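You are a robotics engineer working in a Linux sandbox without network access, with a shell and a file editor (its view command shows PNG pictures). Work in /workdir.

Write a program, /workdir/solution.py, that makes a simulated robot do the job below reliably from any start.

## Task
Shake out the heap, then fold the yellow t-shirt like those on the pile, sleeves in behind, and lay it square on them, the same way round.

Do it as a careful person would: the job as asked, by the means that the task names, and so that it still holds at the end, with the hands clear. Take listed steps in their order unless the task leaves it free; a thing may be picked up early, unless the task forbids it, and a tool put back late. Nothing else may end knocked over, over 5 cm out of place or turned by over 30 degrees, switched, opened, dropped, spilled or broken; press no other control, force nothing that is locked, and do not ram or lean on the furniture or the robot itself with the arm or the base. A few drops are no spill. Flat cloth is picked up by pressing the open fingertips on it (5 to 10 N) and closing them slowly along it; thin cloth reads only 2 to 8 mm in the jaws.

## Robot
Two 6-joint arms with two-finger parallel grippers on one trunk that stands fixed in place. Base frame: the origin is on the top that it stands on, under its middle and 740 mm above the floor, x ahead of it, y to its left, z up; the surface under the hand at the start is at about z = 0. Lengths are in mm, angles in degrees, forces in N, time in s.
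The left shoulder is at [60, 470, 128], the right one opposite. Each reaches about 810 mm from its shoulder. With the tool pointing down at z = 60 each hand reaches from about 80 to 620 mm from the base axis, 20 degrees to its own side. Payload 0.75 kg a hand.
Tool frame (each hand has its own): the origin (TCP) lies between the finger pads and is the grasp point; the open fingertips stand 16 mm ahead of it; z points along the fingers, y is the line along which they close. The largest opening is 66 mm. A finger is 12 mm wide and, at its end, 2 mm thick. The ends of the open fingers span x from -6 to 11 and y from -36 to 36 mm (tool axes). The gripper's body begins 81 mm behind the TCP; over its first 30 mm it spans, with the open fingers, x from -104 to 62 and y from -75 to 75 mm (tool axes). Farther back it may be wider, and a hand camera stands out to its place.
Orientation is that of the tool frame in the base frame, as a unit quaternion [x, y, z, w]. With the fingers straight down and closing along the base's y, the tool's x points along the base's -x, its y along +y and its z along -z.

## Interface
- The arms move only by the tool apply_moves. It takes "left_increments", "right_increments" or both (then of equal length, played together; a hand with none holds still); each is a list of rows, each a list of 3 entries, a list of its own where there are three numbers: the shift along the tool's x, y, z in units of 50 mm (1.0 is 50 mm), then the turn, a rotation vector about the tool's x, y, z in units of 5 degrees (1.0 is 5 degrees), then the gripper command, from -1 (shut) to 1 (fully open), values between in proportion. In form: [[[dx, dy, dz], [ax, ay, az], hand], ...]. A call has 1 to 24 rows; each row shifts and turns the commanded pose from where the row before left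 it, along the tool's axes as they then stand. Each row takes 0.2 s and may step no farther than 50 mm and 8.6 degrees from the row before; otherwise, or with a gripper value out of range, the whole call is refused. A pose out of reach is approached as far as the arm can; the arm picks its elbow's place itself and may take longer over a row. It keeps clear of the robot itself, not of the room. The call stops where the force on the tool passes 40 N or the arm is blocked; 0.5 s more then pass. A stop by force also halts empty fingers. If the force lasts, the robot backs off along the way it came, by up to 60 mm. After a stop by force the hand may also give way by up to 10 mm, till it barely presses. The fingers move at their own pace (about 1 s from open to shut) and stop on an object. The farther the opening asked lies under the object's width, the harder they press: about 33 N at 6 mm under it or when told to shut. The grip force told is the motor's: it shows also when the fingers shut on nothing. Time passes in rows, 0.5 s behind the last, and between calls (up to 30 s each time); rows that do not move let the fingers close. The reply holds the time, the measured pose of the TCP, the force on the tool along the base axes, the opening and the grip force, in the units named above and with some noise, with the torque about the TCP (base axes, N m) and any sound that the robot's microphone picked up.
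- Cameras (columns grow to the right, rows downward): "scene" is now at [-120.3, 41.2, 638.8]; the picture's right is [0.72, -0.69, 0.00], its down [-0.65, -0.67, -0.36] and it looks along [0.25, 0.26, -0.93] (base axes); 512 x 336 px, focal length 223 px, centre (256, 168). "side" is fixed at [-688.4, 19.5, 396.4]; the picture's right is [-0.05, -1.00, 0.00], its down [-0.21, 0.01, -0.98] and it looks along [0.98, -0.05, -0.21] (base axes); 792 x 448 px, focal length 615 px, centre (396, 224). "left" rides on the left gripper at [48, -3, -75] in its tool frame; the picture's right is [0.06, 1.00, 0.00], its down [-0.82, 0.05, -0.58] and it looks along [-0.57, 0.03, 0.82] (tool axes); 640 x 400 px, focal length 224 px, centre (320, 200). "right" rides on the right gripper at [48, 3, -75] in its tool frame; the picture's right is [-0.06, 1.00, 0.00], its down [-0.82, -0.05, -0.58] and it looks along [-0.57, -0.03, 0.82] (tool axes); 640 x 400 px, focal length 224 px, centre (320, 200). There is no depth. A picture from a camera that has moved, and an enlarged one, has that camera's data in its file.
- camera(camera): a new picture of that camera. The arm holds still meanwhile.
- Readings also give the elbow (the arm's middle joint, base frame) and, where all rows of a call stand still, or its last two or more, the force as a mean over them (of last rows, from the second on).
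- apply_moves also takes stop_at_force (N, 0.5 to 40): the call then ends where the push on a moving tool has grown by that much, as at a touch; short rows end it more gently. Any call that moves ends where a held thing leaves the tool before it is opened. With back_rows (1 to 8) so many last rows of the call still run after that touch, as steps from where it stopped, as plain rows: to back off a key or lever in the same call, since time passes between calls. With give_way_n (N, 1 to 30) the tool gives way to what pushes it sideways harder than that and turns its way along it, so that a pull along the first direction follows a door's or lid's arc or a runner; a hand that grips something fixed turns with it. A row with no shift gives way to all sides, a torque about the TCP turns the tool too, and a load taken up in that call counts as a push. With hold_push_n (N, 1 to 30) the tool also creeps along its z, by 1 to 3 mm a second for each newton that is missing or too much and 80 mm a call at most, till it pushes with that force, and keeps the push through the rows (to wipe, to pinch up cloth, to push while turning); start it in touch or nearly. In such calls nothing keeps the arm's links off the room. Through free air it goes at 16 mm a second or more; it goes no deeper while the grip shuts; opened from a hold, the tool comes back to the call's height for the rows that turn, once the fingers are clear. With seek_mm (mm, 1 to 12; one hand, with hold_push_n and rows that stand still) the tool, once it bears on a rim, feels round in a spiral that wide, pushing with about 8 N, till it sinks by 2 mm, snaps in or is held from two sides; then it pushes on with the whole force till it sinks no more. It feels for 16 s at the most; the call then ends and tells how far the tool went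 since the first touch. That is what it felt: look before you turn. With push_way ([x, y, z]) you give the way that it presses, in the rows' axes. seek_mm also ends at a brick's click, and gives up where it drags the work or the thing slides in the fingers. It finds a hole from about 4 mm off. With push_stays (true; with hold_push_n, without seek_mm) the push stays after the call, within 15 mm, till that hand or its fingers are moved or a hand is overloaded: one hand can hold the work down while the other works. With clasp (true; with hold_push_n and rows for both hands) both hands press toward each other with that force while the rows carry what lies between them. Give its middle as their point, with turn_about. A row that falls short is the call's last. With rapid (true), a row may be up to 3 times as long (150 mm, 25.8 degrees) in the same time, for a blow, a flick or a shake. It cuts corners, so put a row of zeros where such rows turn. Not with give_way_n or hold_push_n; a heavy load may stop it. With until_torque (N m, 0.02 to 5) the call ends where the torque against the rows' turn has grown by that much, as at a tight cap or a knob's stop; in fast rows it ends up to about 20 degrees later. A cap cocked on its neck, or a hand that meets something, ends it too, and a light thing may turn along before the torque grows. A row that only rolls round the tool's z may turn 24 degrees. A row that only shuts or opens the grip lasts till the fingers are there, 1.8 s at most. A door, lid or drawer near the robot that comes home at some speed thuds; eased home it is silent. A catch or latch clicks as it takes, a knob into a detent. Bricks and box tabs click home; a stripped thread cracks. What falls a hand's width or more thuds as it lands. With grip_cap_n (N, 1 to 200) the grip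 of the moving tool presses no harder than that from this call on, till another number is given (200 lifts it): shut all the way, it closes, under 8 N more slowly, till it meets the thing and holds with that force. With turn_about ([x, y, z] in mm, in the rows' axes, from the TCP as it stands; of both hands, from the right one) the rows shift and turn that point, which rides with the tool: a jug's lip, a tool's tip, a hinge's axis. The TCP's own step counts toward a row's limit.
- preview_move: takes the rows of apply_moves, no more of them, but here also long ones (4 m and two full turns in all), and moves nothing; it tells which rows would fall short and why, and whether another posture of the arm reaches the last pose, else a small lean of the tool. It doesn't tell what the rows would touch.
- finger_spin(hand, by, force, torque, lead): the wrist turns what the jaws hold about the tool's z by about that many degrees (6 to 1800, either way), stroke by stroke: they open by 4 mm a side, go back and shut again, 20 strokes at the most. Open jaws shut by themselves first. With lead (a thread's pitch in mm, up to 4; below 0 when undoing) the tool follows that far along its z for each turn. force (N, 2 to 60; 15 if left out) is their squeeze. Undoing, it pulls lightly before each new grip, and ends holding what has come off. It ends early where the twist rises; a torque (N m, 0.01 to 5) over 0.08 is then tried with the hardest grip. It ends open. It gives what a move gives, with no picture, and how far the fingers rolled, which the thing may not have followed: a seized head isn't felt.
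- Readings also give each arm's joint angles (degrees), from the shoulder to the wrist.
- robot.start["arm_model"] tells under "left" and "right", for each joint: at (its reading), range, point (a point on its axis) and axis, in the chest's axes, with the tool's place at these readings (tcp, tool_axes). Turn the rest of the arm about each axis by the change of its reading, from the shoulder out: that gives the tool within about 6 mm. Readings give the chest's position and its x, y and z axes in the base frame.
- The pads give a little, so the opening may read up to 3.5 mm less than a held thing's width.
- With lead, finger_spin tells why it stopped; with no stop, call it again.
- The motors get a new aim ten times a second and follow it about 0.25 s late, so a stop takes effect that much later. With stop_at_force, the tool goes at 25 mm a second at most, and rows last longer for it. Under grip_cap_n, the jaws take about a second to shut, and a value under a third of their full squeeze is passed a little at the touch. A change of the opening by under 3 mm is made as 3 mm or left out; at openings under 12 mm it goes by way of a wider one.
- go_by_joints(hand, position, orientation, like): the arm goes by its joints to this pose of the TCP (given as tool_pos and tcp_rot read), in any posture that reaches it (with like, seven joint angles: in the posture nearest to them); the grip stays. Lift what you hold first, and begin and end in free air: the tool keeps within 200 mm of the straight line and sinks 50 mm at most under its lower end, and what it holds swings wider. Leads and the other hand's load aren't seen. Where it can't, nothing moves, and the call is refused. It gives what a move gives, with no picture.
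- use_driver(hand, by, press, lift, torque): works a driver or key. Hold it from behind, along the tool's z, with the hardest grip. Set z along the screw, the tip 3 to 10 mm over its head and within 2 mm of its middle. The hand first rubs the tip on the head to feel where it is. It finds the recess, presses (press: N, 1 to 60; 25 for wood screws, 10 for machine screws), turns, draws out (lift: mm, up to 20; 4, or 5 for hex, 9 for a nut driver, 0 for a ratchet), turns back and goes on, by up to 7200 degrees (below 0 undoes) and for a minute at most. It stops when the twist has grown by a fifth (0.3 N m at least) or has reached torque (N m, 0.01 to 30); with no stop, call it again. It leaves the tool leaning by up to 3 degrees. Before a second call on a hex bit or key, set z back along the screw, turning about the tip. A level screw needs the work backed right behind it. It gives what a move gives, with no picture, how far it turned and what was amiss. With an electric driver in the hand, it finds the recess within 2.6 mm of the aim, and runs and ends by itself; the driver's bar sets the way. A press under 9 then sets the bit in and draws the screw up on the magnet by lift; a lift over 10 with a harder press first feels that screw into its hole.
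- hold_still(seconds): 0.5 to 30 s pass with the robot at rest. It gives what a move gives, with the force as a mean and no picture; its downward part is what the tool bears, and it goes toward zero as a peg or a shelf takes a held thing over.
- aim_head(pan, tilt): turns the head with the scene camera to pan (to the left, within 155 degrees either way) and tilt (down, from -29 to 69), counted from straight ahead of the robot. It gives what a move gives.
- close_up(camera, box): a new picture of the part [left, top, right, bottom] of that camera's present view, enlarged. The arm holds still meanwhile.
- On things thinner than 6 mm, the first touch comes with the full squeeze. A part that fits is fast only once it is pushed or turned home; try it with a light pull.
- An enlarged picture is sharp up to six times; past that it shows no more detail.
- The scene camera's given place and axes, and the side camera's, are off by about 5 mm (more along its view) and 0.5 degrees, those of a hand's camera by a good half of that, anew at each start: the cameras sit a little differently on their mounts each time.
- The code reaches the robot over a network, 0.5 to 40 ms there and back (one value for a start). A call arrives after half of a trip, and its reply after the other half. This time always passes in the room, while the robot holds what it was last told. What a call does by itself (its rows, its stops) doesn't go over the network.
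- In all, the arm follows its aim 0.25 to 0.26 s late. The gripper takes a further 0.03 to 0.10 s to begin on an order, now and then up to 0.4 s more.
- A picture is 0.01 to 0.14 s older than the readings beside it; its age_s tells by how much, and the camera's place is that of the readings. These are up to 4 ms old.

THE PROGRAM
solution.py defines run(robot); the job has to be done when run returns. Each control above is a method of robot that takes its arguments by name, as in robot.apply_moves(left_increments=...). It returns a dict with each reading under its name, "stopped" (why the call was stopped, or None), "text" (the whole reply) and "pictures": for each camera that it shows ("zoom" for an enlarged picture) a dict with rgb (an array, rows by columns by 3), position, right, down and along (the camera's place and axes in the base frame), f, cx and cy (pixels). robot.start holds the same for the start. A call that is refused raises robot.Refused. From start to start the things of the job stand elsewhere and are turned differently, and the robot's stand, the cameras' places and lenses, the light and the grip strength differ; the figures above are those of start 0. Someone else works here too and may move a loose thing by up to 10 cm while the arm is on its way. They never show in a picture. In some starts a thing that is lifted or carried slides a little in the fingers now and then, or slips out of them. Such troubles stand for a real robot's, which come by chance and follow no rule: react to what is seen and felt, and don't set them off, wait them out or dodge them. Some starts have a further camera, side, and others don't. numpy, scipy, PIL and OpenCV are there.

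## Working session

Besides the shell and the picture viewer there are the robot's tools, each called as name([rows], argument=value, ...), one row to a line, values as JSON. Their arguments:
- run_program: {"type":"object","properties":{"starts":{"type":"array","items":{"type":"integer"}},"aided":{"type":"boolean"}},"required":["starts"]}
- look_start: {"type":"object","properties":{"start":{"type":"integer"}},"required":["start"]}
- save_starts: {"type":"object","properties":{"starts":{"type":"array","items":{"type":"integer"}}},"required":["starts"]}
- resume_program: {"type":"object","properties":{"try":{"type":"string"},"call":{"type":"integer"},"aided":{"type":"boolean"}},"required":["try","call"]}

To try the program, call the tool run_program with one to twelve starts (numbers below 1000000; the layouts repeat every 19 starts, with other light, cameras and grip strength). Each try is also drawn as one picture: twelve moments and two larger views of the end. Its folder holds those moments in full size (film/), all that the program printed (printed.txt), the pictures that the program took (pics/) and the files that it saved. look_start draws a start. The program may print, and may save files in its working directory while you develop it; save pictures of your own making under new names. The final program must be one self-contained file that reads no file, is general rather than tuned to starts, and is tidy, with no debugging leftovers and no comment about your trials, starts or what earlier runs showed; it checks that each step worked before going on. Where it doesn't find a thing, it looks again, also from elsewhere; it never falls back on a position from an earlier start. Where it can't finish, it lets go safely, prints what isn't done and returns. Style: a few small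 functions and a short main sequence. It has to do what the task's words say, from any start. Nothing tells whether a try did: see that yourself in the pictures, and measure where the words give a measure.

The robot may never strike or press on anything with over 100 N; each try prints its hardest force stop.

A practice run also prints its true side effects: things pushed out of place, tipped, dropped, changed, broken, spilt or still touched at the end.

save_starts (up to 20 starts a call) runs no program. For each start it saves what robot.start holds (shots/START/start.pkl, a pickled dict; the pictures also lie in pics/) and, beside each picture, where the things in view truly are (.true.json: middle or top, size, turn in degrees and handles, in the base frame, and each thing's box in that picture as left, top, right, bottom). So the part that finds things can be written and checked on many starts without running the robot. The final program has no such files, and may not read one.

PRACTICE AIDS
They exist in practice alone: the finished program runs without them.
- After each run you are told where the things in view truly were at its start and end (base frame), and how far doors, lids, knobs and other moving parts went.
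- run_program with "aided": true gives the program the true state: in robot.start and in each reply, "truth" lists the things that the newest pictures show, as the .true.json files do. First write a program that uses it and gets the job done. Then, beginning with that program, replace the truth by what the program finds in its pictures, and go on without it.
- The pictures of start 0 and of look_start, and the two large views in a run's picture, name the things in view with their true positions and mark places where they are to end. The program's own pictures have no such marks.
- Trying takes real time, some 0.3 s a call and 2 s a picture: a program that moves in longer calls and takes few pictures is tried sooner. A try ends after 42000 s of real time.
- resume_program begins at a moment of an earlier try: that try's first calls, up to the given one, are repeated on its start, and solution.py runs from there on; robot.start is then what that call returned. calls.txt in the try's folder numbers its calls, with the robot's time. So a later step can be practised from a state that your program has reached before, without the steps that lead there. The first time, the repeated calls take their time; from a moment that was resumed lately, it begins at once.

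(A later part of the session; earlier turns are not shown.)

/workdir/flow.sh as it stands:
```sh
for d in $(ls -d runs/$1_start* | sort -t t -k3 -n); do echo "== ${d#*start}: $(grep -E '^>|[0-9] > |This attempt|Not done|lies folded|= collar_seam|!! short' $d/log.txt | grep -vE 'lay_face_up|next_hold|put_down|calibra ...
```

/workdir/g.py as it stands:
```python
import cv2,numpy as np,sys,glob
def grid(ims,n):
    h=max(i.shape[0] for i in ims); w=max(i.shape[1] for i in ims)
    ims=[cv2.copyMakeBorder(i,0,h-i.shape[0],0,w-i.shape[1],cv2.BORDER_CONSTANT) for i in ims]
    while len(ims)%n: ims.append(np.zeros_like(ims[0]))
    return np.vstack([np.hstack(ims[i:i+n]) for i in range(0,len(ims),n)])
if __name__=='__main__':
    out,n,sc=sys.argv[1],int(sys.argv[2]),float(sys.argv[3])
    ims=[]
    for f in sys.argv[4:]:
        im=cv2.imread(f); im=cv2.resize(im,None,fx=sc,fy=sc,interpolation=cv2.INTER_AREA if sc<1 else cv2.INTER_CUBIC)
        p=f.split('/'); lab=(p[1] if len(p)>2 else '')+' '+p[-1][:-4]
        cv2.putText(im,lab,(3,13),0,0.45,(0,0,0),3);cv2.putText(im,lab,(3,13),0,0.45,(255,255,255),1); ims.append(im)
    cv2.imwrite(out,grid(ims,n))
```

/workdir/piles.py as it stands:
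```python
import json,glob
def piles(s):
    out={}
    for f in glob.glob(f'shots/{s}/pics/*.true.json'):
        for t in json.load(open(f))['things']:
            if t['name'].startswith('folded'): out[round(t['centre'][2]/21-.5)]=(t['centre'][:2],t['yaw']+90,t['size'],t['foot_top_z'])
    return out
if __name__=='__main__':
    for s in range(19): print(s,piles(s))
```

run_program(starts=[100,101,102,103,104,105,106,107,108,109,110,111], aided=true)

```text
start 100: the program ran to its end; ended at 231 s after 158 calls; force stops 0; side effects: class tee is still touched; picture: runs/034_start100/film.png
truly, at the start (base frame, mm): yellow t-shirt middle [129.0, 162.0, 36.0], its own corners (two of the hem, then the upper outer ends) [[56.0, 166.0, 3.0], [141.0, 183.0, 20.0], [145.0, 61.0, 1.0], [75.0, 239.0, 1.0]], the middle of its top edge [221.0, 114.0, 3.0], 17% lying open; folded yellow t-shirt middle [178.0, -237.0, 31.0], turned -83.0 degrees; folded yellow t-shirt middle [190.0, -228.0, 10.0], turned -86.0 degrees
truly, at the end (base frame, mm): yellow t-shirt middle [404.0, 221.0, 83.0], its own corners (two of the hem, then the upper outer ends) [[141.0, 155.0, 2.0], [154.0, 200.0, 141.0], [534.0, 229.0, 40.0], [510.0, 55.0, 1.0]], the middle of its top edge [622.0, 265.0, 100.0], 38% lying open
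G['limit']: raise TimeUp()
                                        ^^^^^^^^^^^^^^
<run_path>.TimeUp

start 101: the program ran to its end; ended at 230 s after 158 calls; force stops 0; side effects: class tee is still touched; picture: runs/034_start101/film.png
truly, at the start (base frame, mm): yellow t-shirt middle [121.0, 148.0, 36.0], its own corners (two of the hem, then the upper outer ends) [[194.0, 144.0, 3.0], [109.0, 127.0, 20.0], [105.0, 249.0, 1.0], [175.0, 71.0, 1.0]], the middle of its top edge [29.0, 196.0, 3.0], 17% lying open; folded yellow t-shirt middle [124.0, -218.0, 31.0], turned -101.0 degrees; folded yellow t-shirt middle [133.0, -222.0, 10.0], turned -103.0 degrees
truly, at the end (base frame, mm): yellow t-shirt middle [337.0, 107.0, 5.0], its own corners (two of the hem, then the upper outer ends) [[86.0, 290.0, 2.0], [93.0, -43.0, 2.0], [436.0, -78.0, 1.0], [463.0, 268.0, 1.0]], the middle of its top edge [559.0, 99.0, 2.0], 91% lying open; folded yellow t-shirt middle [124.0, -218.0, 31.0], turned -101.0 degrees; folded yellow t-shirt middle [133.0, -222.0, 10.0], turned -103.0 degrees
G['limit']: raise TimeUp()
                                        ^^^^^^^^^^^^^^
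<run_path>.TimeUp

start 102: the program ran to its end; ended at 231 s after 158 calls; force stops 0; side effects: class tee is still touched; picture: runs/034_start102/film.png
truly, at the start (base frame, mm): yellow t-shirt middle [121.0, 148.0, 36.0], its own corners (two of the hem, then the upper outer ends) [[194.0, 144.0, 3.0], [109.0, 127.0, 20.0], [105.0, 249.0, 1.0], [175.0, 71.0, 1.0]], the middle of its top edge [29.0, 196.0, 3.0], 17% lying open; folded yellow t-shirt middle [134.0, -231.0, 31.0], turned -116.0 degrees; folded yellow t-shirt middle [144.0, -226.0, 10.0], turned -118.0 degrees
truly, at the end (base frame, mm): yellow t-shirt middle [307.0, 230.0, 13.0], its own corners (two of the hem, then the upper outer ends) [[391.0, 68.0, 2.0], [181.0, 73.0, 1.0], [138.0, 87.0, 13.0], [547.0, 394.0, 43.0]], the middle of its top edge [379.0, 185.0, 18.0], 49% lying open; folded yellow t-shirt middle [144.0, -226.0, 10.0], turned -118.0 degrees; folded yellow t-shirt middle [134.0, -231.0, 31.0], turned -116.0 degrees; eye layer middle [277.0, 101.0, -303.0], turned -90.0 degrees; dome layer middle [243.0, 219.0, -304.0], turned -90.0 degrees; skull board middle [365.0, 160.0, -316.0], turned -90.0 degrees; brown card box middle [368.0, 455.0, -318.0], turned -90.0 degrees; brown card box right side middle [368.0, 340.0, -318.0], turned to 0.0 degrees (shut 90.0, open 0.0); skull plinth middle [367.0, -35.0, -308.0], turned -90.0 degrees; brown card box right front ear middle [266.0, 340.0, -318.0], turned to -0.0 degrees (shut 90.0, open 0.0); brown card box left side middle [368.0, 570.0, -318.0], turned to 0.0 degrees (shut 90.0, open 0.0); chin layer middle [277.0, -171.0, -303.0], turned -90.0 degrees
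truly, parts that move: brown card box right side turns from 90 (shut) to 0 (open) degrees: 0 at the start, 0 to 0 on the way, 0 at the end; brown card box right front ear turns from 90 (shut) to 0 (open) degrees: -0 at the start, -0 to -0 on the way, -0 at the end; brown card box left side turns from 90 (shut) to 0 (open) degrees: 0 at the start, 0 to 0 on the way, 0 at the end; brown card box front wall turns from 90 (shut) to 0 (open) degrees: -0 at the start, -0 to -0 on the way, -0 at the end; brown card box wall top turns from 90 (shut) to 0 (open) degrees: -0 at the start, -0 to -0 on the way, -0 at the end; brown card box inner wall turns from 90 (shut) to 0 (open) degrees: 0 at the start, 0 to 0 on the way, 0 at the end
G['limit']: raise TimeUp()
                                        ^^^^^^^^^^^^^^
<run_path>.TimeUp

start 103: the program ran to its end; ended at 234 s after 160 calls; force stops 0; side effects: class tee is still touched; picture: runs/034_start103/film.png
truly, at the start (base frame, mm): yellow t-shirt middle [121.0, 148.0, 36.0], its own corners (two of the hem, then the upper outer ends) [[194.0, 144.0, 3.0], [109.0, 127.0, 20.0], [105.0, 249.0, 1.0], [175.0, 71.0, 1.0]], the middle of its top edge [29.0, 196.0, 3.0], 17% lying open; folded yellow t-shirt middle [179.0, -234.0, 31.0], turned -79.0 degrees; folded yellow t-shirt middle [190.0, -221.0, 10.0], turned -81.0 degrees
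truly, at the end (base frame, mm): yellow t-shirt middle [223.0, 136.0, 238.0], its own corners (two of the hem, then the upper outer ends) [[212.0, 292.0, 2.0], [189.0, -32.0, 6.0], [183.0, -131.0, 370.0], [249.0, 331.0, 344.0]], the middle of its top edge [190.0, 163.0, 311.0], 15% lying open; folded yellow t-shirt middle [179.0, -234.0, 31.0], turned -79.0 degrees; folded yellow t-shirt middle [190.0, -221.0, 10.0], turned -81.0 degrees
G['limit']: raise TimeUp()
                                        ^^^^^^^^^^^^^^
<run_path>.TimeUp

start 104: the program ran to its end; ended at 149 s after 153 calls; force stops 0; side effects: none; picture: runs/034_start104/film.png
truly, at the start (base frame, mm): yellow t-shirt middle [121.0, 148.0, 36.0], its own corners (two of the hem, then the upper outer ends) [[194.0, 144.0, 3.0], [109.0, 127.0, 20.0], [105.0, 249.0, 1.0], [175.0, 71.0, 1.0]], the middle of its top edge [29.0, 196.0, 3.0], 17% lying open; folded yellow t-shirt middle [183.0, -229.0, 31.0], turned -95.0 degrees; folded yellow t-shirt middle [192.0, -230.0, 10.0], turned -97.0 degrees
truly, at the end (base frame, mm): yellow t-shirt middle [171.0, -226.0, 53.0], its own corners (two of the hem, then the upper outer ends) [[285.0, -154.0, 54.0], [261.0, -304.0, 60.0], [221.0, -212.0, 58.0], [221.0, -256.0, 47.0]], the middle of its top edge [293.0, -247.0, 44.0], 30% lying open; folded yellow t-shirt middle [183.0, -229.0, 31.0], turned -95.0 degrees; folded yellow t-shirt middle [192.0, -230.0, 10.0], turned -97.0 degrees

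start 105: the program ran to its end; ended at 234 s after 219 calls; force stops 0; side effects: none; picture: runs/034_start105/film.png
truly, at the start (base frame, mm): yellow t-shirt middle [121.0, 148.0, 36.0], its own corners (two of the hem, then the upper outer ends) [[194.0, 144.0, 3.0], [109.0, 127.0, 20.0], [105.0, 249.0, 1.0], [175.0, 71.0, 1.0]], the middle of its top edge [29.0, 196.0, 3.0], 17% lying open; folded yellow t-shirt middle [191.0, -227.0, 31.0], turned -89.0 degrees; folded yellow t-shirt middle [199.0, -222.0, 10.0], turned -91.0 degrees
truly, at the end (base frame, mm): yellow t-shirt middle [348.0, 128.0, 5.0], its own corners (two of the hem, then the upper outer ends) [[89.0, 300.0, 13.0], [94.0, -50.0, 3.0], [492.0, -29.0, 1.0], [455.0, 283.0, 5.0]], the middle of its top edge [567.0, 136.0, 4.0], 91% lying open; folded yellow t-shirt middle [191.0, -227.0, 31.0], turned -89.0 degrees; folded yellow t-shirt middle [199.0, -222.0, 10.0], turned -91.0 degrees
G['limit']: raise TimeUp()
                                        ^^^^^^^^^^^^^^
<run_path>.TimeUp

start 106: the program ran to its end; ended at 132 s after 144 calls; force stops 0; side effects: none; picture: runs/034_start106/film.png
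truly, at the start (base frame, mm): yellow t-shirt middle [71.0, 198.0, 36.0], its own corners (two of the hem, then the upper outer ends) [[144.0, 194.0, 3.0], [59.0, 177.0, 20.0], [55.0, 299.0, 1.0], [125.0, 121.0, 1.0]], the middle of its top edge [-21.0, 246.0, 3.0], 17% lying open
truly, at the end (base frame, mm): yellow t-shirt middle [47.0, -206.0, 54.0], its own corners (two of the hem, then the upper outer ends) [[118.0, -95.0, 47.0], [152.0, -274.0, 50.0], [115.0, -170.0, 52.0], [96.0, -202.0, 49.0]], the middle of its top edge [170.0, -156.0, 41.0], 31% lying open; folded yellow t-shirt middle [56.0, -199.0, 31.0], turned -75.0 degrees; folded yellow t-shirt middle [66.0, -186.0, 10.0], turned -78.0 degrees

start 107: the program ran to its end; ended at 232 s after 215 calls; force stops 0; side effects: class tee is still touched; picture: runs/034_start107/film.png
truly, at the start (base frame, mm): yellow t-shirt middle [121.0, 148.0, 36.0], its own corners (two of the hem, then the upper outer ends) [[194.0, 144.0, 3.0], [109.0, 127.0, 20.0], [105.0, 249.0, 1.0], [175.0, 71.0, 1.0]], the middle of its top edge [29.0, 196.0, 3.0], 17% lying open; folded yellow t-shirt middle [99.0, -213.0, 31.0], turned -74.0 degrees; folded yellow t-shirt middle [109.0, -200.0, 10.0], turned -76.0 degrees
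truly, at the end (base frame, mm): yellow t-shirt middle [129.0, 49.0, 182.0], its own corners (two of the hem, then the upper outer ends) [[151.0, 38.0, 512.0], [162.0, 41.0, 172.0], [119.0, 63.0, 1.0], [123.0, -27.0, 111.0]], the middle of its top edge [195.0, 83.0, 10.0], 10% lying open; folded yellow t-shirt middle [99.0, -213.0, 31.0], turned -74.0 degrees; folded yellow t-shirt middle [109.0, -200.0, 10.0], turned -76.0 degrees
G['limit']: raise TimeUp()
                                        ^^^^^^^^^^^^^^
<run_path>.TimeUp

start 108: the program ran to its end; ended at 178 s after 169 calls; force stops 0; side effects: none; picture: runs/034_start108/film.png
truly, at the start (base frame, mm): yellow t-shirt middle [121.0, 148.0, 36.0], its own corners (two of the hem, then the upper outer ends) [[194.0, 144.0, 3.0], [109.0, 127.0, 20.0], [105.0, 249.0, 1.0], [175.0, 71.0, 1.0]], the middle of its top edge [29.0, 196.0, 3.0], 17% lying open; folded yellow t-shirt middle [78.0, -207.0, 31.0], turned -92.0 degrees
truly, at the end (base frame, mm): yellow t-shirt middle [75.0, -202.0, 54.0], its own corners (two of the hem, then the upper outer ends) [[190.0, -161.0, 55.0], [171.0, -269.0, 46.0], [135.0, -161.0, 61.0], [127.0, -254.0, 51.0]], the middle of its top edge [207.0, -212.0, 39.0], 29% lying open; folded yellow t-shirt middle [78.0, -207.0, 31.0], turned -92.0 degrees; folded yellow t-shirt middle [86.0, -205.0, 10.0], turned -94.0 degrees
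truly, parts that move: brown card box right side turns from 90 (shut) to 0 (open) degrees: 0 at the start, 0 to 0 on the way, 0 at the end; brown card box right front ear turns from 90 (shut) to 0 (open) degrees: -0 at the start, -0 to -0 on the way, -0 at the end; brown card box left side turns from 90 (shut) to 0 (open) degrees: 0 at the start, 0 to 0 on the way, 0 at the end; brown card box front wall turns from 90 (shut) to 0 (open) degrees: -0 at the start, -0 to -0 on the way, -0 at the end; brown card box wall top turns from 90 (shut) to 0 (open) degrees: -0 at the start, -0 to -0 on the way, -0 at the end; brown card box inner wall turns from 90 (shut) to 0 (open) degrees: 0 at the start, 0 to 0 on the way, 0 at the end

start 109: the program ran to its end; ended at 234 s after 160 calls; force stops 0; side effects: class tee is still touched; picture: runs/034_start109/film.png
truly, at the start (base frame, mm): yellow t-shirt middle [121.0, 148.0, 36.0], its own corners (two of the hem, then the upper outer ends) [[194.0, 144.0, 3.0], [109.0, 127.0, 20.0], [105.0, 249.0, 1.0], [175.0, 71.0, 1.0]], the middle of its top edge [29.0, 196.0, 3.0], 17% lying open; folded yellow t-shirt middle [208.0, -207.0, 31.0], turned -90.0 degrees; folded yellow t-shirt middle [217.0, -204.0, 10.0], turned -92.0 degrees
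truly, at the end (base frame, mm): yellow t-shirt middle [252.0, 115.0, 221.0], its own corners (two of the hem, then the upper outer ends) [[276.0, -10.0, 113.0], [252.0, -81.0, 437.0], [250.0, 282.0, 423.0], [235.0, 155.0, 3.0]], the middle of its top edge [265.0, 312.0, 174.0], 16% lying open; pen stand middle [495.0, 465.0, 695.0], turned -90.0 degrees; folded yellow t-shirt middle [208.0, -207.0, 31.0], turned -90.0 degrees; folded yellow t-shirt middle [217.0, -204.0, 10.0], turned -92.0 degrees
G['limit']: raise TimeUp()
                                        ^^^^^^^^^^^^^^
<run_path>.TimeUp

start 110: the program ran to its end; ended at 224 s after 198 calls; force stops 0; side effects: none; picture: runs/034_start110/film.png
truly, at the start (base frame, mm): yellow t-shirt middle [121.0, 148.0, 36.0], its own corners (two of the hem, then the upper outer ends) [[194.0, 144.0, 3.0], [109.0, 127.0, 20.0], [105.0, 249.0, 1.0], [175.0, 71.0, 1.0]], the middle of its top edge [29.0, 196.0, 3.0], 17% lying open; folded yellow t-shirt middle [201.0, -215.0, 31.0], turned -91.0 degrees; folded yellow t-shirt middle [210.0, -213.0, 10.0], turned -94.0 degrees; pen stand middle [495.0, 465.0, 695.0], turned -90.0 degrees
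truly, at the end (base frame, mm): yellow t-shirt middle [202.0, -210.0, 53.0], its own corners (two of the hem, then the upper outer ends) [[309.0, -168.0, 49.0], [311.0, -283.0, 48.0], [252.0, -170.0, 55.0], [256.0, -226.0, 46.0]], the middle of its top edge [327.0, -197.0, 36.0], 28% lying open; folded yellow t-shirt middle [197.0, -210.0, 31.0], turned -88.0 degrees; folded yellow t-shirt middle [210.0, -213.0, 10.0], turned -94.0 degrees
truly, parts that move: brown card box right back ear turns from 90 (shut) to 0 (open) degrees: 0 at the start, 0 to 0 on the way, 0 at the end; brown card box right side turns from 90 (shut) to 0 (open) degrees: 0 at the start, 0 to 0 on the way, 0 at the end; brown card box right lid wing turns from 90 (shut) to 0 (open) degrees: 0 at the start, 0 to 0 on the way, 0 at the end; brown card box right front ear turns from 90 (shut) to 0 (open) degrees: -0 at the start, -0 to -0 on the way, -0 at the end; brown card box lid turns from 90 (shut) to 0 (open) degrees: 0 at the start, 0 to 0 on the way, 0 at the end; brown card box back wall turns from 90 (shut) to 0 (open) degrees: -0 at the start, -0 to -0 on the way, -0 at the end; brown card box left lid wing turns from 90 (shut) to 0 (open) degrees: 0 at the start, 0 to 0 on the way, 0 at the end; brown card box left back ear turns from 90 (shut) to 0 (open) degrees: 0 at the start, 0 to 0 on the way, 0 at the end

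start 111: the program ran to its end; ended at 176 s after 174 calls; force stops 0; side effects: none; picture: runs/034_start111/film.png
truly, at the start (base frame, mm): yellow t-shirt middle [121.0, 148.0, 36.0], its own corners (two of the hem, then the upper outer ends) [[194.0, 144.0, 3.0], [109.0, 127.0, 20.0], [105.0, 249.0, 1.0], [175.0, 71.0, 1.0]], the middle of its top edge [29.0, 196.0, 3.0], 17% lying open; folded yellow t-shirt middle [135.0, -215.0, 31.0], turned -97.0 degrees; folded yellow t-shirt middle [144.0, -218.0, 10.0], turned -99.0 degrees
truly, at the end (base frame, mm): yellow t-shirt middle [125.0, -213.0, 55.0], its own corners (two of the hem, then the upper outer ends) [[202.0, -211.0, 48.0], [217.0, -248.0, 46.0], [203.0, -214.0, 50.0], [162.0, -249.0, 57.0]], the middle of its top edge [278.0, -217.0, 36.0], 30% lying open; folded yellow t-shirt middle [135.0, -215.0, 31.0], turned -97.0 degrees; folded yellow t-shirt middle [144.0, -218.0, 10.0], turned -99.0 degrees
```

```bash
cd /workdir; grep VARIANT runs/034_*/log.txt | sed 's/runs.034_//; s/.log.txt:VARIANT//' | tr '\n' ' '; echo; sh flow.sh 034; python3 ev.py 034
```

```text
start100 25 start101 25 start102 44 start103 25 start104 44 start105 25 start106 44 start107 44 start108 44 start109 44 start110 44 start111 44 
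== 100: pick_up@7 ends@16 drape@47 drape@62 LAY@78 ends@103 drape@117 drape@133 ends@152 drape@167 drape@182 LAY@197 U@213 
== 101: pick_up@7 ends@16 drape@47 LAY@63 ends@84 drape@99 ends@117 drape@148 ends@166 drape@180 drape@195 LAY@210 
== 102: pick_up@7 ends@16 drape@49 drape@63 LAY@79 ends@100 drape@115 ends@133 drape@148 drape@163 ends@183 drape@198 ends@217 
== 103: pick_up@7 ends@16 drape@63 ends@81 drape@114 ends@132 drape@146 drape@161 LAY@178 ends@198 drape@213 drape@228 
== 104: pick_up@8 ends@17 drape@49 drape@64 LAY@80 U@95 X@114   = collar_seam [(118,-14) 0.03] The shirt lies folded on the pile. 
== 105: pick_up@8 ends@17 drape@48 LAY@64 U@80 X@93   = collar_seam [(128,28) 0.04] !! the collar does not show in the middle. take_back@127 pick_up@149 ends@154 drape@170 ends@188 drape@203 LAY@218 U@233 
== 106: pick_up@8 ends@17 drape@49 LAY@65 U@81 X@96   = collar_seam [(130,12) 0.02] The shirt lies folded on the pile. 
== 107: pick_up@8 ends@17 drape@51 LAY@66 U@82 X@95   = collar_seam [(122,30) 0.03] !! the collar does not show in the middle. take_back@130 pick_up@151 ends@159 drape@174 drape@189 LAY@204 ends@226 
== 108: pick_up@8 ends@17 drape@49 ends@67 drape@82 drape@96 LAY@113 U@127 X@141   = collar_seam [(134,-6) 0.03] The shirt lies folded on the pile. 
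== 109: pick_up@7 ends@16 drape@48 ends@66 drape@80 drape@95 LAY@111 ends@132 drape@147 drape@162 LAY@178 ends@199 drape@214 drape@228 
== 110: pick_up@8 ends@16 drape@64 drape@79 LAY@95 ends@116 drape@131 drape@146 LAY@161 U@176 X@189   = collar_seam [(134,14) 0.04] The shirt lies folded on the pile. 
== 111: pick_up@7 ends@16 drape@47 ends@65 drape@79 drape@94 LAY@110 U@126 X@140   = collar_seam [(120,2) 0.02] The shirt lies folded on the pile. 
034 104 seen [-1. -4.] moved (array([0., 0.]), 0.0) NR,FR,FL,NL [-125.  -88.] [ 101. -107.] [102. 101.] [-115.   97.] neck [111.  -8.] 44.0 hem [95. 84.] [ 84. -68.] top 82.0 ctr [-12.   2.]
034 105 seen [ 0. -7.] moved (array([0., 0.]), 0.0) NR,FR,FL,NL [-102.  -98.] [ 103. -114.] [ 96. 124.] [-110.   87.] neck [122.  37.] 47.0 hem [106.  69.] [111. -64.] top 77.0 ctr [-1.  1.]
034 106 seen [ 2. -3.] moved (array([0., 0.]), 0.0) NR,FR,FL,NL [-119.  -93.] [ 100. -115.] [105. 106.] [-109.  101.] neck [121.  12.] 41.0 hem [87. 84.] [ 73. -97.] top 86.0 ctr [-11.  -4.]
034 107 seen [0. 4.] moved (array([0., 0.]), 0.0) NR,FR,FL,NL [-106.  -93.] [120. -85.] [ 92. 133.] [-121.   93.] neck [119.  34.] 41.0 hem [92. 80.] [111. -51.] top 86.0 ctr [-7. 13.]
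034 108 seen [1. 8.] moved (array([0., 0.]), 0.0) NR,FR,FL,NL [-117.  -77.] [113. -93.] [117. 108.] [-111.  104.] neck [129.  -0.] 39.0 hem [110.  50.] [ 95. -59.] top 79.0 ctr [-3.  5.]
034 110 seen [-1.  3.] moved (array([-4.,  5.]), 3.0) NR,FR,FL,NL [-98. -99.] [ 106. -109.] [111. 114.] [-110.   98.] neck [126.  20.] 36.0 hem [107.  49.] [111. -66.] top 77.0 ctr [1. 5.]
034 111 seen [-4. -2.] moved (array([0., 0.]), 0.0) NR,FR,FL,NL [-100. -109.] [ 107. -111.] [ 88. 115.] [-120.   76.] neck [142.  15.] 36.0 hem [66. 12.] [ 85. -23.] top 86.0 ctr [-10.   1.]
```

View /workdir/v/a.png

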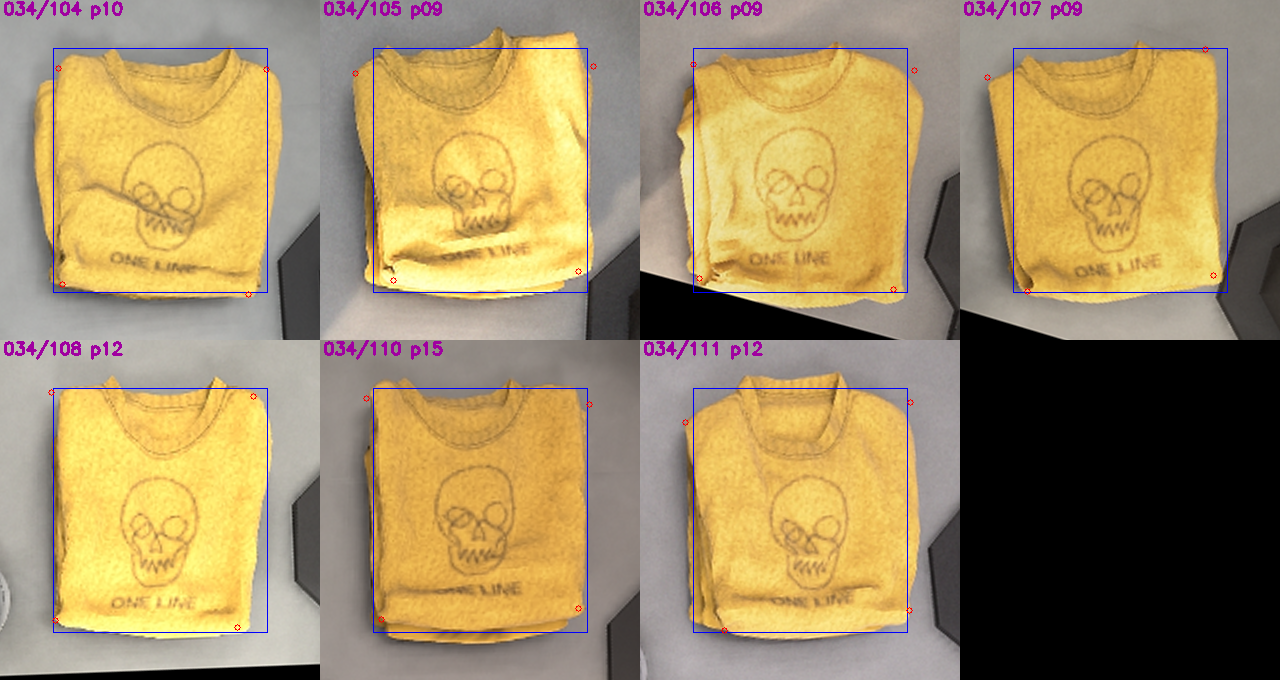

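```bash
cd /workdir; cat holds.py lays.py sh.py; python3 holds.py 034
```

```text
"""true holds at each next_hold: python3 holds.py RUNS.  h0,h1 hem, c2,c3 cuffs, n neck"""
import sys,glob,pickle
from final import *
for r in sys.argv[1].split(','):
  for d in sorted(glob.glob(f'runs/{r}_start*'),key=lambda d:int(d.split('start')[-1])):
    row=''; fits=re.findall(r'= fit_draped \[([\d.]+)',open(d+'/log.txt').read())
    for o in pickle.load(open(d+'/data.pkl','rb')):
        t=[t for t in o['truth'] or [] if t['name']=='yellow t-shirt']
        if not t: continue
        P=np.array(t[0]['own_corners']+[t[0]['neck']])
        def w(h):
            D=np.linalg.norm(P-o['tips'][h],axis=1); k=np.argmin(D); return ['h0','h1','c2','c3','n'][k]+(f'~{D[k]:.0f}' if D[k]>45 else '')
        if 'next_hold' in o['name']: row+=f" [{w('left')} {w('right')} {fits.pop(0)[1:] if fits else ''}]"
        elif 'by_ends' in o['name']: row+=' e:'+w('left')
        elif 'lay_face' in o['name']: row+=' LAY'+('+' if P[0,1]>P[1,1] else '-')
        elif 'pick_up' in o['name']: row+=' |'
    print(r,d.split('start')[-1],row)
"""features of each lay-out against the truth: python3 lays.py RUNS"""
import sys,glob,pickle
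from final import *
for r in sys.argv[1].split(','):
  for d in sorted(glob.glob(f'runs/{r}_start*'),key=lambda d:int(d.split('start')[-1])):
    D=pickle.load(open(d+'/data.pkl','rb'))
    for i,o in enumerate(D):
        if 'lay_face' not in o['name']: continue
        pl=cv2.imread(f"{d}/{o['name']}.png")[...,::-1]; m=blobs(yellow(pl))[0]
        try:
            sh,c=body_of(GRID[m]); col,res=collar_of(sh,c)
            marks=GRID[ink(pl,m)>0.12]; s,t=marks@sh.along-sh.near,marks@sh.across-c
            ink_=(np.histogram2d(s,t,bins=(10,6),range=((240,400),(-48,48)))[0]>1).mean()
            if ink_<.3: continue
            k=(s>235)&(s<395)&(abs(t)<75); pc=np.mean(np.percentile(t[k],[15,85]))
            W=[np.ptp(sh.edges(sh.near+s)) for s in range(50,231,20)]
            T=lambda o:[t for t in o['truth'] or [] if t['name']=='yellow t-shirt']
            row=f"{r} {d.split('start')[-1]:>3} {o['name'][:3]} a={sh.angle:3.0f} w {min(W):.0f}-{max(W):.0f} L={np.ptp(sh.ends(c-100)):.0f} sl {sh.t.min()-c:.0f},{sh.t.max()-c:.0f} col {col-c:3.0f} res {res:.1f} ink {ink_:.2f} print {pc:3.0f}"
            if T(o): row+=f" true {np.array(T(o)[0]['neck'][:2])@sh.across-c:3.0f} open {T(o)[0]['lies_open']:.2f}"
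            nx=[q for q in D[i+1:i+5] if 'fold_onto' in q['name']]
            if nx and 'fold_sides' in D[i+1]['name']:
                q=nx[0]; pl=cv2.imread(f"{d}/{q['name']}.png")[...,::-1]; m=blobs(yellow(pl))[0]; st=Outline(GRID[m]); e=st.edges(st.far-70)
                marks=GRID[ink(pl,m)>0.12]; s,t=marks@st.along-st.near,marks@st.across-st.edges(st.near+320).mean(); k=(s>235)&(s<395)&(abs(t)<75)
                row+=f" | strip w "+','.join(f'{np.ptp(st.edges(st.near+s)):.0f}' for s in (25,130,240,330,420))+f" print {np.mean(np.percentile(t[k],[15,85])):3.0f}"
                if T(q): row+=f" neck {np.array(T(q)[0]['neck'][:2])@st.across-e.mean():3.0f} top {T(q)[0]['top_z']:.0f}"
            print(row)
        except Mishap as e: print(r,d,e)
"""python3 sh.py run starts names scale ncols [crop]: plan pictures cropped to the work zone"""
import sys,cv2,numpy as np,os,glob
from g import grid
run,starts,names,sc,n=sys.argv[1],sys.argv[2].split(','),sys.argv[3].split(','),float(sys.argv[4]),int(sys.argv[5])
c=eval(sys.argv[6]) if len(sys.argv)>6 else (30,370,60,410)
if starts==['all']: starts=sorted([d.split('start')[-1] for d in glob.glob(f'runs/{run}_start*')],key=int)
ims=[]
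for s in starts:
    for f in sorted(set(sum([glob.glob(f'runs/{run}_start{s}/{nm}.png') for nm in names],[]))):
        im=cv2.resize(cv2.imread(f)[c[0]:c[1],c[2]:c[3]],None,fx=sc,fy=sc,interpolation=cv2.INTER_AREA)
        cv2.putText(im,f'{s} {os.path.basename(f)[:9]}',(3,im.shape[0]-5),0,0.45,(160,0,160),1); ims.append(im)
cv2.imwrite('v/a.png',grid(ims,n)); print(len(ims))
034 100  | e:c2~92 e:c3 [c3 h1 .92] [c3 c2 .90] LAY+ e:c3 [c3 h1 .86] [c2 h1 .80] e:c3 [c3 h1 .89] [c3 c2 .92] LAY+
034 101  | e:h1~121 e:c3 [c3 c2 .94] LAY+ e:c3~65 [c3~61 h1 .82] e:h0 e:c3 [c3 h1 .71] e:h0 [h0 c2 .93] [c3 c2 .94] LAY+
034 102  | e:h1~106 e:c3 [c3 h1 .95] [c3 c2 .94] LAY+ e:c3~72 [c3~70 h1 .75] e:h0 [h0 c2~66 .86] [h0 c3 .79] e:c2 [c2 h0 .85] e:c3
034 103  | e:h1~137 e:c3 e:c2 [c2 c3 .69] e:h0 e:n~61 [n h0 .82] e:h1 [h1 c3 .92] [c2 c3~47 .91] LAY- e:c3 [c3 h1 .96]
034 104  | e:h1~83 e:c3 [c3 h1 .91] [c3 c2 .93] LAY+
034 105  | e:h1~122 e:c3 [c3 c2 .97] LAY+ | e:h0 [h0 c2 .71] e:c3 [c3 c2 .98] LAY+
034 106  | e:h1~131 e:c3 [c3 c2 .97] LAY+
034 107  | e:h1~127 e:c3 [c3 c2 .96] LAY+ | e:h1~70 [h1~69 c3 .95] [c2 c3 .90] LAY-
034 108  | e:h1~116 e:c3~54 [c3 h1 .77] e:h0 [h0 c2 .93] [c3 c2 .91] LAY+
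034 109  | e:h1~94 e:c3 [c3 h1 .73] e:c2 [c2 h0 .95] [c2 c3 .94] LAY- e:c3 [c3 h1 .93] [c3 c2 .94] LAY+ e:c3 [c3 h1 .89]
034 110  | e:h1~123 e:n e:h1 [h1 c3 .91] [c2 c3 .93] LAY- e:c3 [c3 h1 .95] [c3 c2 .91] LAY+
034 111  | e:h1~142 e:c3 [c3 h1 .64] e:h0 [h0 c2 .94] [c3 c2 .94] LAY+
```

```bash
cd /workdir && python3 lays.py 034; python3 sh.py 034 100,101,102,109,105,107 'p*lay_face*' 0.85 4
```

```text
034 100 p07 a=  3 w 339-349 L=453 sl -213,213 col   6 res 2.3 ink 0.65 print   5 true   8 open 0.88
034 100 p14 a= -3 w 343-351 L=462 sl -211,215 col   4 res 1.6 ink 0.58 print   5 true   8 open 0.92
034 101 p06 a=  3 w 323-339 L=457 sl -198,183 col  28 res 2.3 ink 0.47 print  24 true  34 open 0.83
034 101 p15 a= -3 w 337-349 L=454 sl -219,219 col   4 res 1.9 ink 0.58 print   2 true   3 open 0.91
034 102 p07 a=  6 w 314-344 L=437 sl -198,181 col  28 res 2.3 ink 0.60 print  14 true  36 open 0.80
034 104 p07 a= -0 w 342-354 L=468 sl -220,202 col   2 res 2.1 ink 0.75 print   3 true   1 open 0.90 | strip w 212,206,200,197,191 print   4 neck   2 top 29
034 105 p06 a=  1 w 346-356 L=470 sl -220,223 col   6 res 1.7 ink 0.77 print   4 true   6 open 0.93 | strip w 208,200,194,190,186 print   0 neck   1 top 25
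034 105 p16 a=  1 w 350-354 L=468 sl -211,211 col   6 res 1.8 ink 0.78 print  -3 true   8 open 0.91
034 106 p06 a=  1 w 342-350 L=466 sl -217,223 col   0 res 2.0 ink 0.62 print  -0 true   1 open 0.93 | strip w 198,200,194,188,182 print  13 neck   4 top 35
034 107 p06 a=  4 w 342-348 L=470 sl -221,221 col  -2 res 2.1 ink 0.73 print   2 true  -2 open 0.91 | strip w 200,204,194,194,188 print   3 neck   4 top 21
034 108 p09 a=  4 w 335-351 L=472 sl -220,208 col   0 res 2.2 ink 0.75 print   1 true  -0 open 0.90 | strip w 196,192,190,190,190 print   3 neck -10 top 23
034 109 p13 a=  4 w 320-332 L=456 sl -192,191 col  20 res 2.8 ink 0.52 print  14 true  23 open 0.82
034 110 p12 a=  4 w 333-351 L=468 sl -209,215 col   4 res 1.9 ink 0.70 print   3 true   5 open 0.90 | strip w 194,199,195,192,190 print  -1 neck  -5 top 26
034 111 p09 a=  3 w 340-349 L=479 sl -225,219 col  -4 res 2.1 ink 0.75 print  -1 true  -4 open 0.92 | strip w 184,194,196,196,190 print   1 neck  -6 top 26
11
```

View /workdir/v/a.png

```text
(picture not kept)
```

```bash
cd /workdir; for s in 101 102 109 106 107 111; do echo "== $s"; grep -B5 -A3 '> lay_out' runs/034_start$s/log.txt | grep -vE '^>|^--' | cut -c1-175 | sed 's/real=[0-9]* //; s/^ *//' | awk 'NR%8==1||NR%8==5||NR%8==6||NR%8==7'; done
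```

```text
== 101
= fit_draped [0.94 [[(246,284) (-0.75,0.65) True] [(271,-65) (-0.65,-0.75) True] [(590,380) (-0.07,1.00) False] [(582,-111) (-0.07,-1.00) False]]]
lay_face_up t=63.4 | l (288,271,2) e(4,0,3) ln=1 F(3,0,18) w=3.8 g=26 | r (281,-43,2) e(4,-2,1) ln=1 F(3,0,10) w=3.1 g=8
lay_out t=69.0 | l (522,279,506) e(1,-3,-10) ln=89 F(-7,4,-8) w=3.5 g=26 | r (522,-41,505) e(1,0,-11) ln=90 F(-10,-7,-9) w=2.4 g=6
lay_out t=70.1 | l (611,275,502) e(1,-7,-13) ln=88 F(-10,3,-10) w=3.5 g=26 | r (608,-40,498) e(-2,2,-17) ln=100 F(-16,-5,-7) w=2.4 g=7
= fit_draped [0.94 [[(254,-57) (-0.65,-0.74) True] [(232,292) (-0.74,0.65) True] [(597,-106) (-0.08,-1.00) False] [(576,385) (-0.06,1.00) False]]]
lay_face_up t=210.9 | l (257,275,2) e(5,-1,2) ln=1 F(2,4,16) w=3.1 g=6 | r (285,-38,3) e(2,-2,0) ln=0 F(6,5,11) w=3.8 g=10
lay_out t=216.3 | l (517,277,508) e(-3,-5,-8) ln=90 F(-6,3,-6) w=3.1 g=6 | r (520,-36,503) e(0,5,-13) ln=89 F(-10,-7,-9) w=3.5 g=10
lay_out t=217.4 | l (607,275,501) e(-2,-7,-14) ln=89 F(-11,1,-7) w=3.1 g=5 | r (611,-34,500) e(1,7,-15) ln=100 F(-17,-6,-9) w=3.5 g=10
== 102
= fit_draped [0.94 [[(259,-22) (-0.73,-0.67) True] [(272,328) (-0.67,0.73) True] [(599,-106) (0.03,-1.00) False] [(583,386) (-0.03,1.00) False]]]
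lay_face_up t=79.3 | l (308,295,3) e(1,-1,3) ln=1 F(-1,1,14) w=6.5 g=9 | r (269,-17,3) e(3,-1,0) ln=0 F(1,-1,9) w=3.5 g=9
lay_out t=84.9 | l (567,277,507) e(1,-5,-8) ln=89 F(-7,3,-7) w=4.5 g=25 | r (567,-36,501) e(1,6,-14) ln=93 F(-11,-5,-6) w=3.0 g=7
lay_out t=86.1 | l (611,277,507) e(0,-5,-7) ln=89 F(-9,2,-6) w=4.5 g=24 | r (612,-36,500) e(1,6,-14) ln=100 F(-6,-2,-2) w=3.0 g=7
== 109
= next_hold {l:[(269,278) (0.75,-0.67)] r:[(264,-35) (0.69,0.73)]}
lay_face_up t=111.1 | l (272,278,0.70) e(2,0,2) ln=0 F(1,1,12) w=2.6 g=32 | r (266,-37,2) e(1,-2,3) ln=0 F(-1,-5,10) w=2.8 g=32
lay_out t=116.8 | l (520,279,507) e(0,-3,-9) ln=90 F(-6,4,-6) w=2.4 g=32 | r (521,-38,505) e(0,4,-11) ln=89 F(-6,-5,-5) w=2.5 g=32
lay_out t=117.7 | l (609,277,504) e(0,-5,-10) ln=89 F(-8,1,-8) w=2.4 g=33 | r (608,-35,502) e(-1,7,-13) ln=100 F(-14,-7,-8) w=2.5 g=32
= fit_draped [0.94 [[(255,337) (-0.67,0.73) True] [(242,-13) (-0.73,-0.67) True] [(598,395) (-0.03,1.00) False] [(589,-97) (-0.04,-1.00) False]]]
lay_face_up t=178.2 | l (283,311,1.40) e(0,-1,1) ln=0 F(-2,1,8) w=5.0 g=10 | r (261,-2,3) e(1,-1,1) ln=1 F(3,4,9) w=1.7 g=32
lay_out t=183.6 | l (520,279,508) e(0,-3,-8) ln=89 F(-5,3,-7) w=4.8 g=9 | r (519,-37,504) e(-1,5,-12) ln=89 F(-9,-6,-8) w=1.6 g=32
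lay_out t=184.6 | l (609,276,505) e(-1,-6,-9) ln=89 F(-9,2,-7) w=4.7 g=9 | r (607,-34,500) e(-3,8,-15) ln=99 F(-14,-6,-7) w=1.4 g=32
== 106
= next_hold {l:[(267,300) (0.76,-0.66)] r:[(255,-16) (0.75,0.66)]}
lay_face_up t=65.3 | l (270,300,2) e(3,0,2) ln=1 F(3,1,11) w=2.8 g=33 | r (258,-17,-3) e(2,0,0) ln=0 F(2,0,10) w=1.8 g=33
lay_out t=70.8 | l (499,282,505) e(1,-1,-11) ln=89 F(-7,4,-6) w=2.2 g=33 | r (497,-39,504) e(0,4,-13) ln=89 F(-10,-5,-7) w=1.8 g=33
lay_out t=72.0 | l (607,278,501) e(-2,-5,-14) ln=88 F(-10,3,-7) w=2.2 g=33 | r (609,-37,499) e(-1,7,-16) ln=99 F(-14,-6,-7) w=1.8 g=33
== 107
= fit_draped [0.96 [[(243,-24) (-0.72,-0.68) True] [(254,326) (-0.68,0.72) True] [(591,-106) (-0.03,-1.00) False] [(598,385) (-0.03,1.00) False]]]
lay_face_up t=66.3 | l (290,306,1.10) e(3,0,2) ln=1 F(3,0,11) w=3.8 g=7 | r (256,-8,-0.30) e(-3,2,0) ln=0 F(2,8,8) w=1.9 g=31
lay_out t=71.8 | l (565,279,506) e(0,-3,-10) ln=89 F(-7,3,-7) w=3.6 g=6 | r (563,-36,499) e(-2,7,-17) ln=93 F(-13,-7,-10) w=1.9 g=31
lay_out t=72.5 | l (611,280,501) e(0,-2,-13) ln=89 F(-9,1,-5) w=3.6 g=6 | r (610,-34,498) e(0,8,-17) ln=99 F(-16,-7,-9) w=1.9 g=32
= fit_draped [0.90 [[(272,336) (-0.67,0.73) True] [(258,-14) (-0.73,-0.67) True] [(583,393) (-0.03,1.00) False] [(598,-99) (0.03,-1.00) False]]]
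lay_face_up t=204.8 | l (336,311,1.30) e(2,0,0) ln=0 F(2,0,7) w=5.0 g=31 | r (250,-6,-1.40) e(1,-4,-1) ln=1 F(1,-2,11) w=1.7 g=31
lay_out t=210.1 | l (610,281,500) e(0,-8,-15) ln=88 F(-10,0,-7) w=4.3 g=31 | r (606,-38,498) e(-4,11,-16) ln=96 F(-15,-8,-11) w=1.4 g=31
lay_out t=215.3 | l (105,293,7) e(4,-2,-2) ln=6 F(2,-5,2) w=4.1 g=30 | r (101,-43,10) e(0,0,0) ln=6 F(1,3,4) w=1.4 g=32
== 111
= next_hold {l:[(278,306) (0.63,-0.77)] r:[(267,-18) (0.76,0.65)]}
lay_face_up t=110.8 | l (282,309,-0.10) e(4,2,2) ln=1 F(2,6,11) w=2.7 g=21 | r (264,-16,-0.40) e(-3,2,0) ln=0 F(0,4,11) w=1.5 g=21
lay_out t=116.2 | l (610,283,505) e(0,-5,-10) ln=89 F(-9,1,-8) w=2.5 g=21 | r (609,-42,501) e(-1,5,-13) ln=99 F(-12,-4,-3) w=1.5 g=21
lay_out t=121.7 | l (101,294,8) e(0,0,-2) ln=6 F(2,-4,0) w=2.5 g=21 | r (103,-43,7) e(2,-1,-2) ln=5 F(2,2,2) w=1.5 g=20
```

```bash
cd /workdir && python3 sh.py 034 100,101,102,108,109,111 'p*next_hold*' 0.6 7
```

```text
29
```

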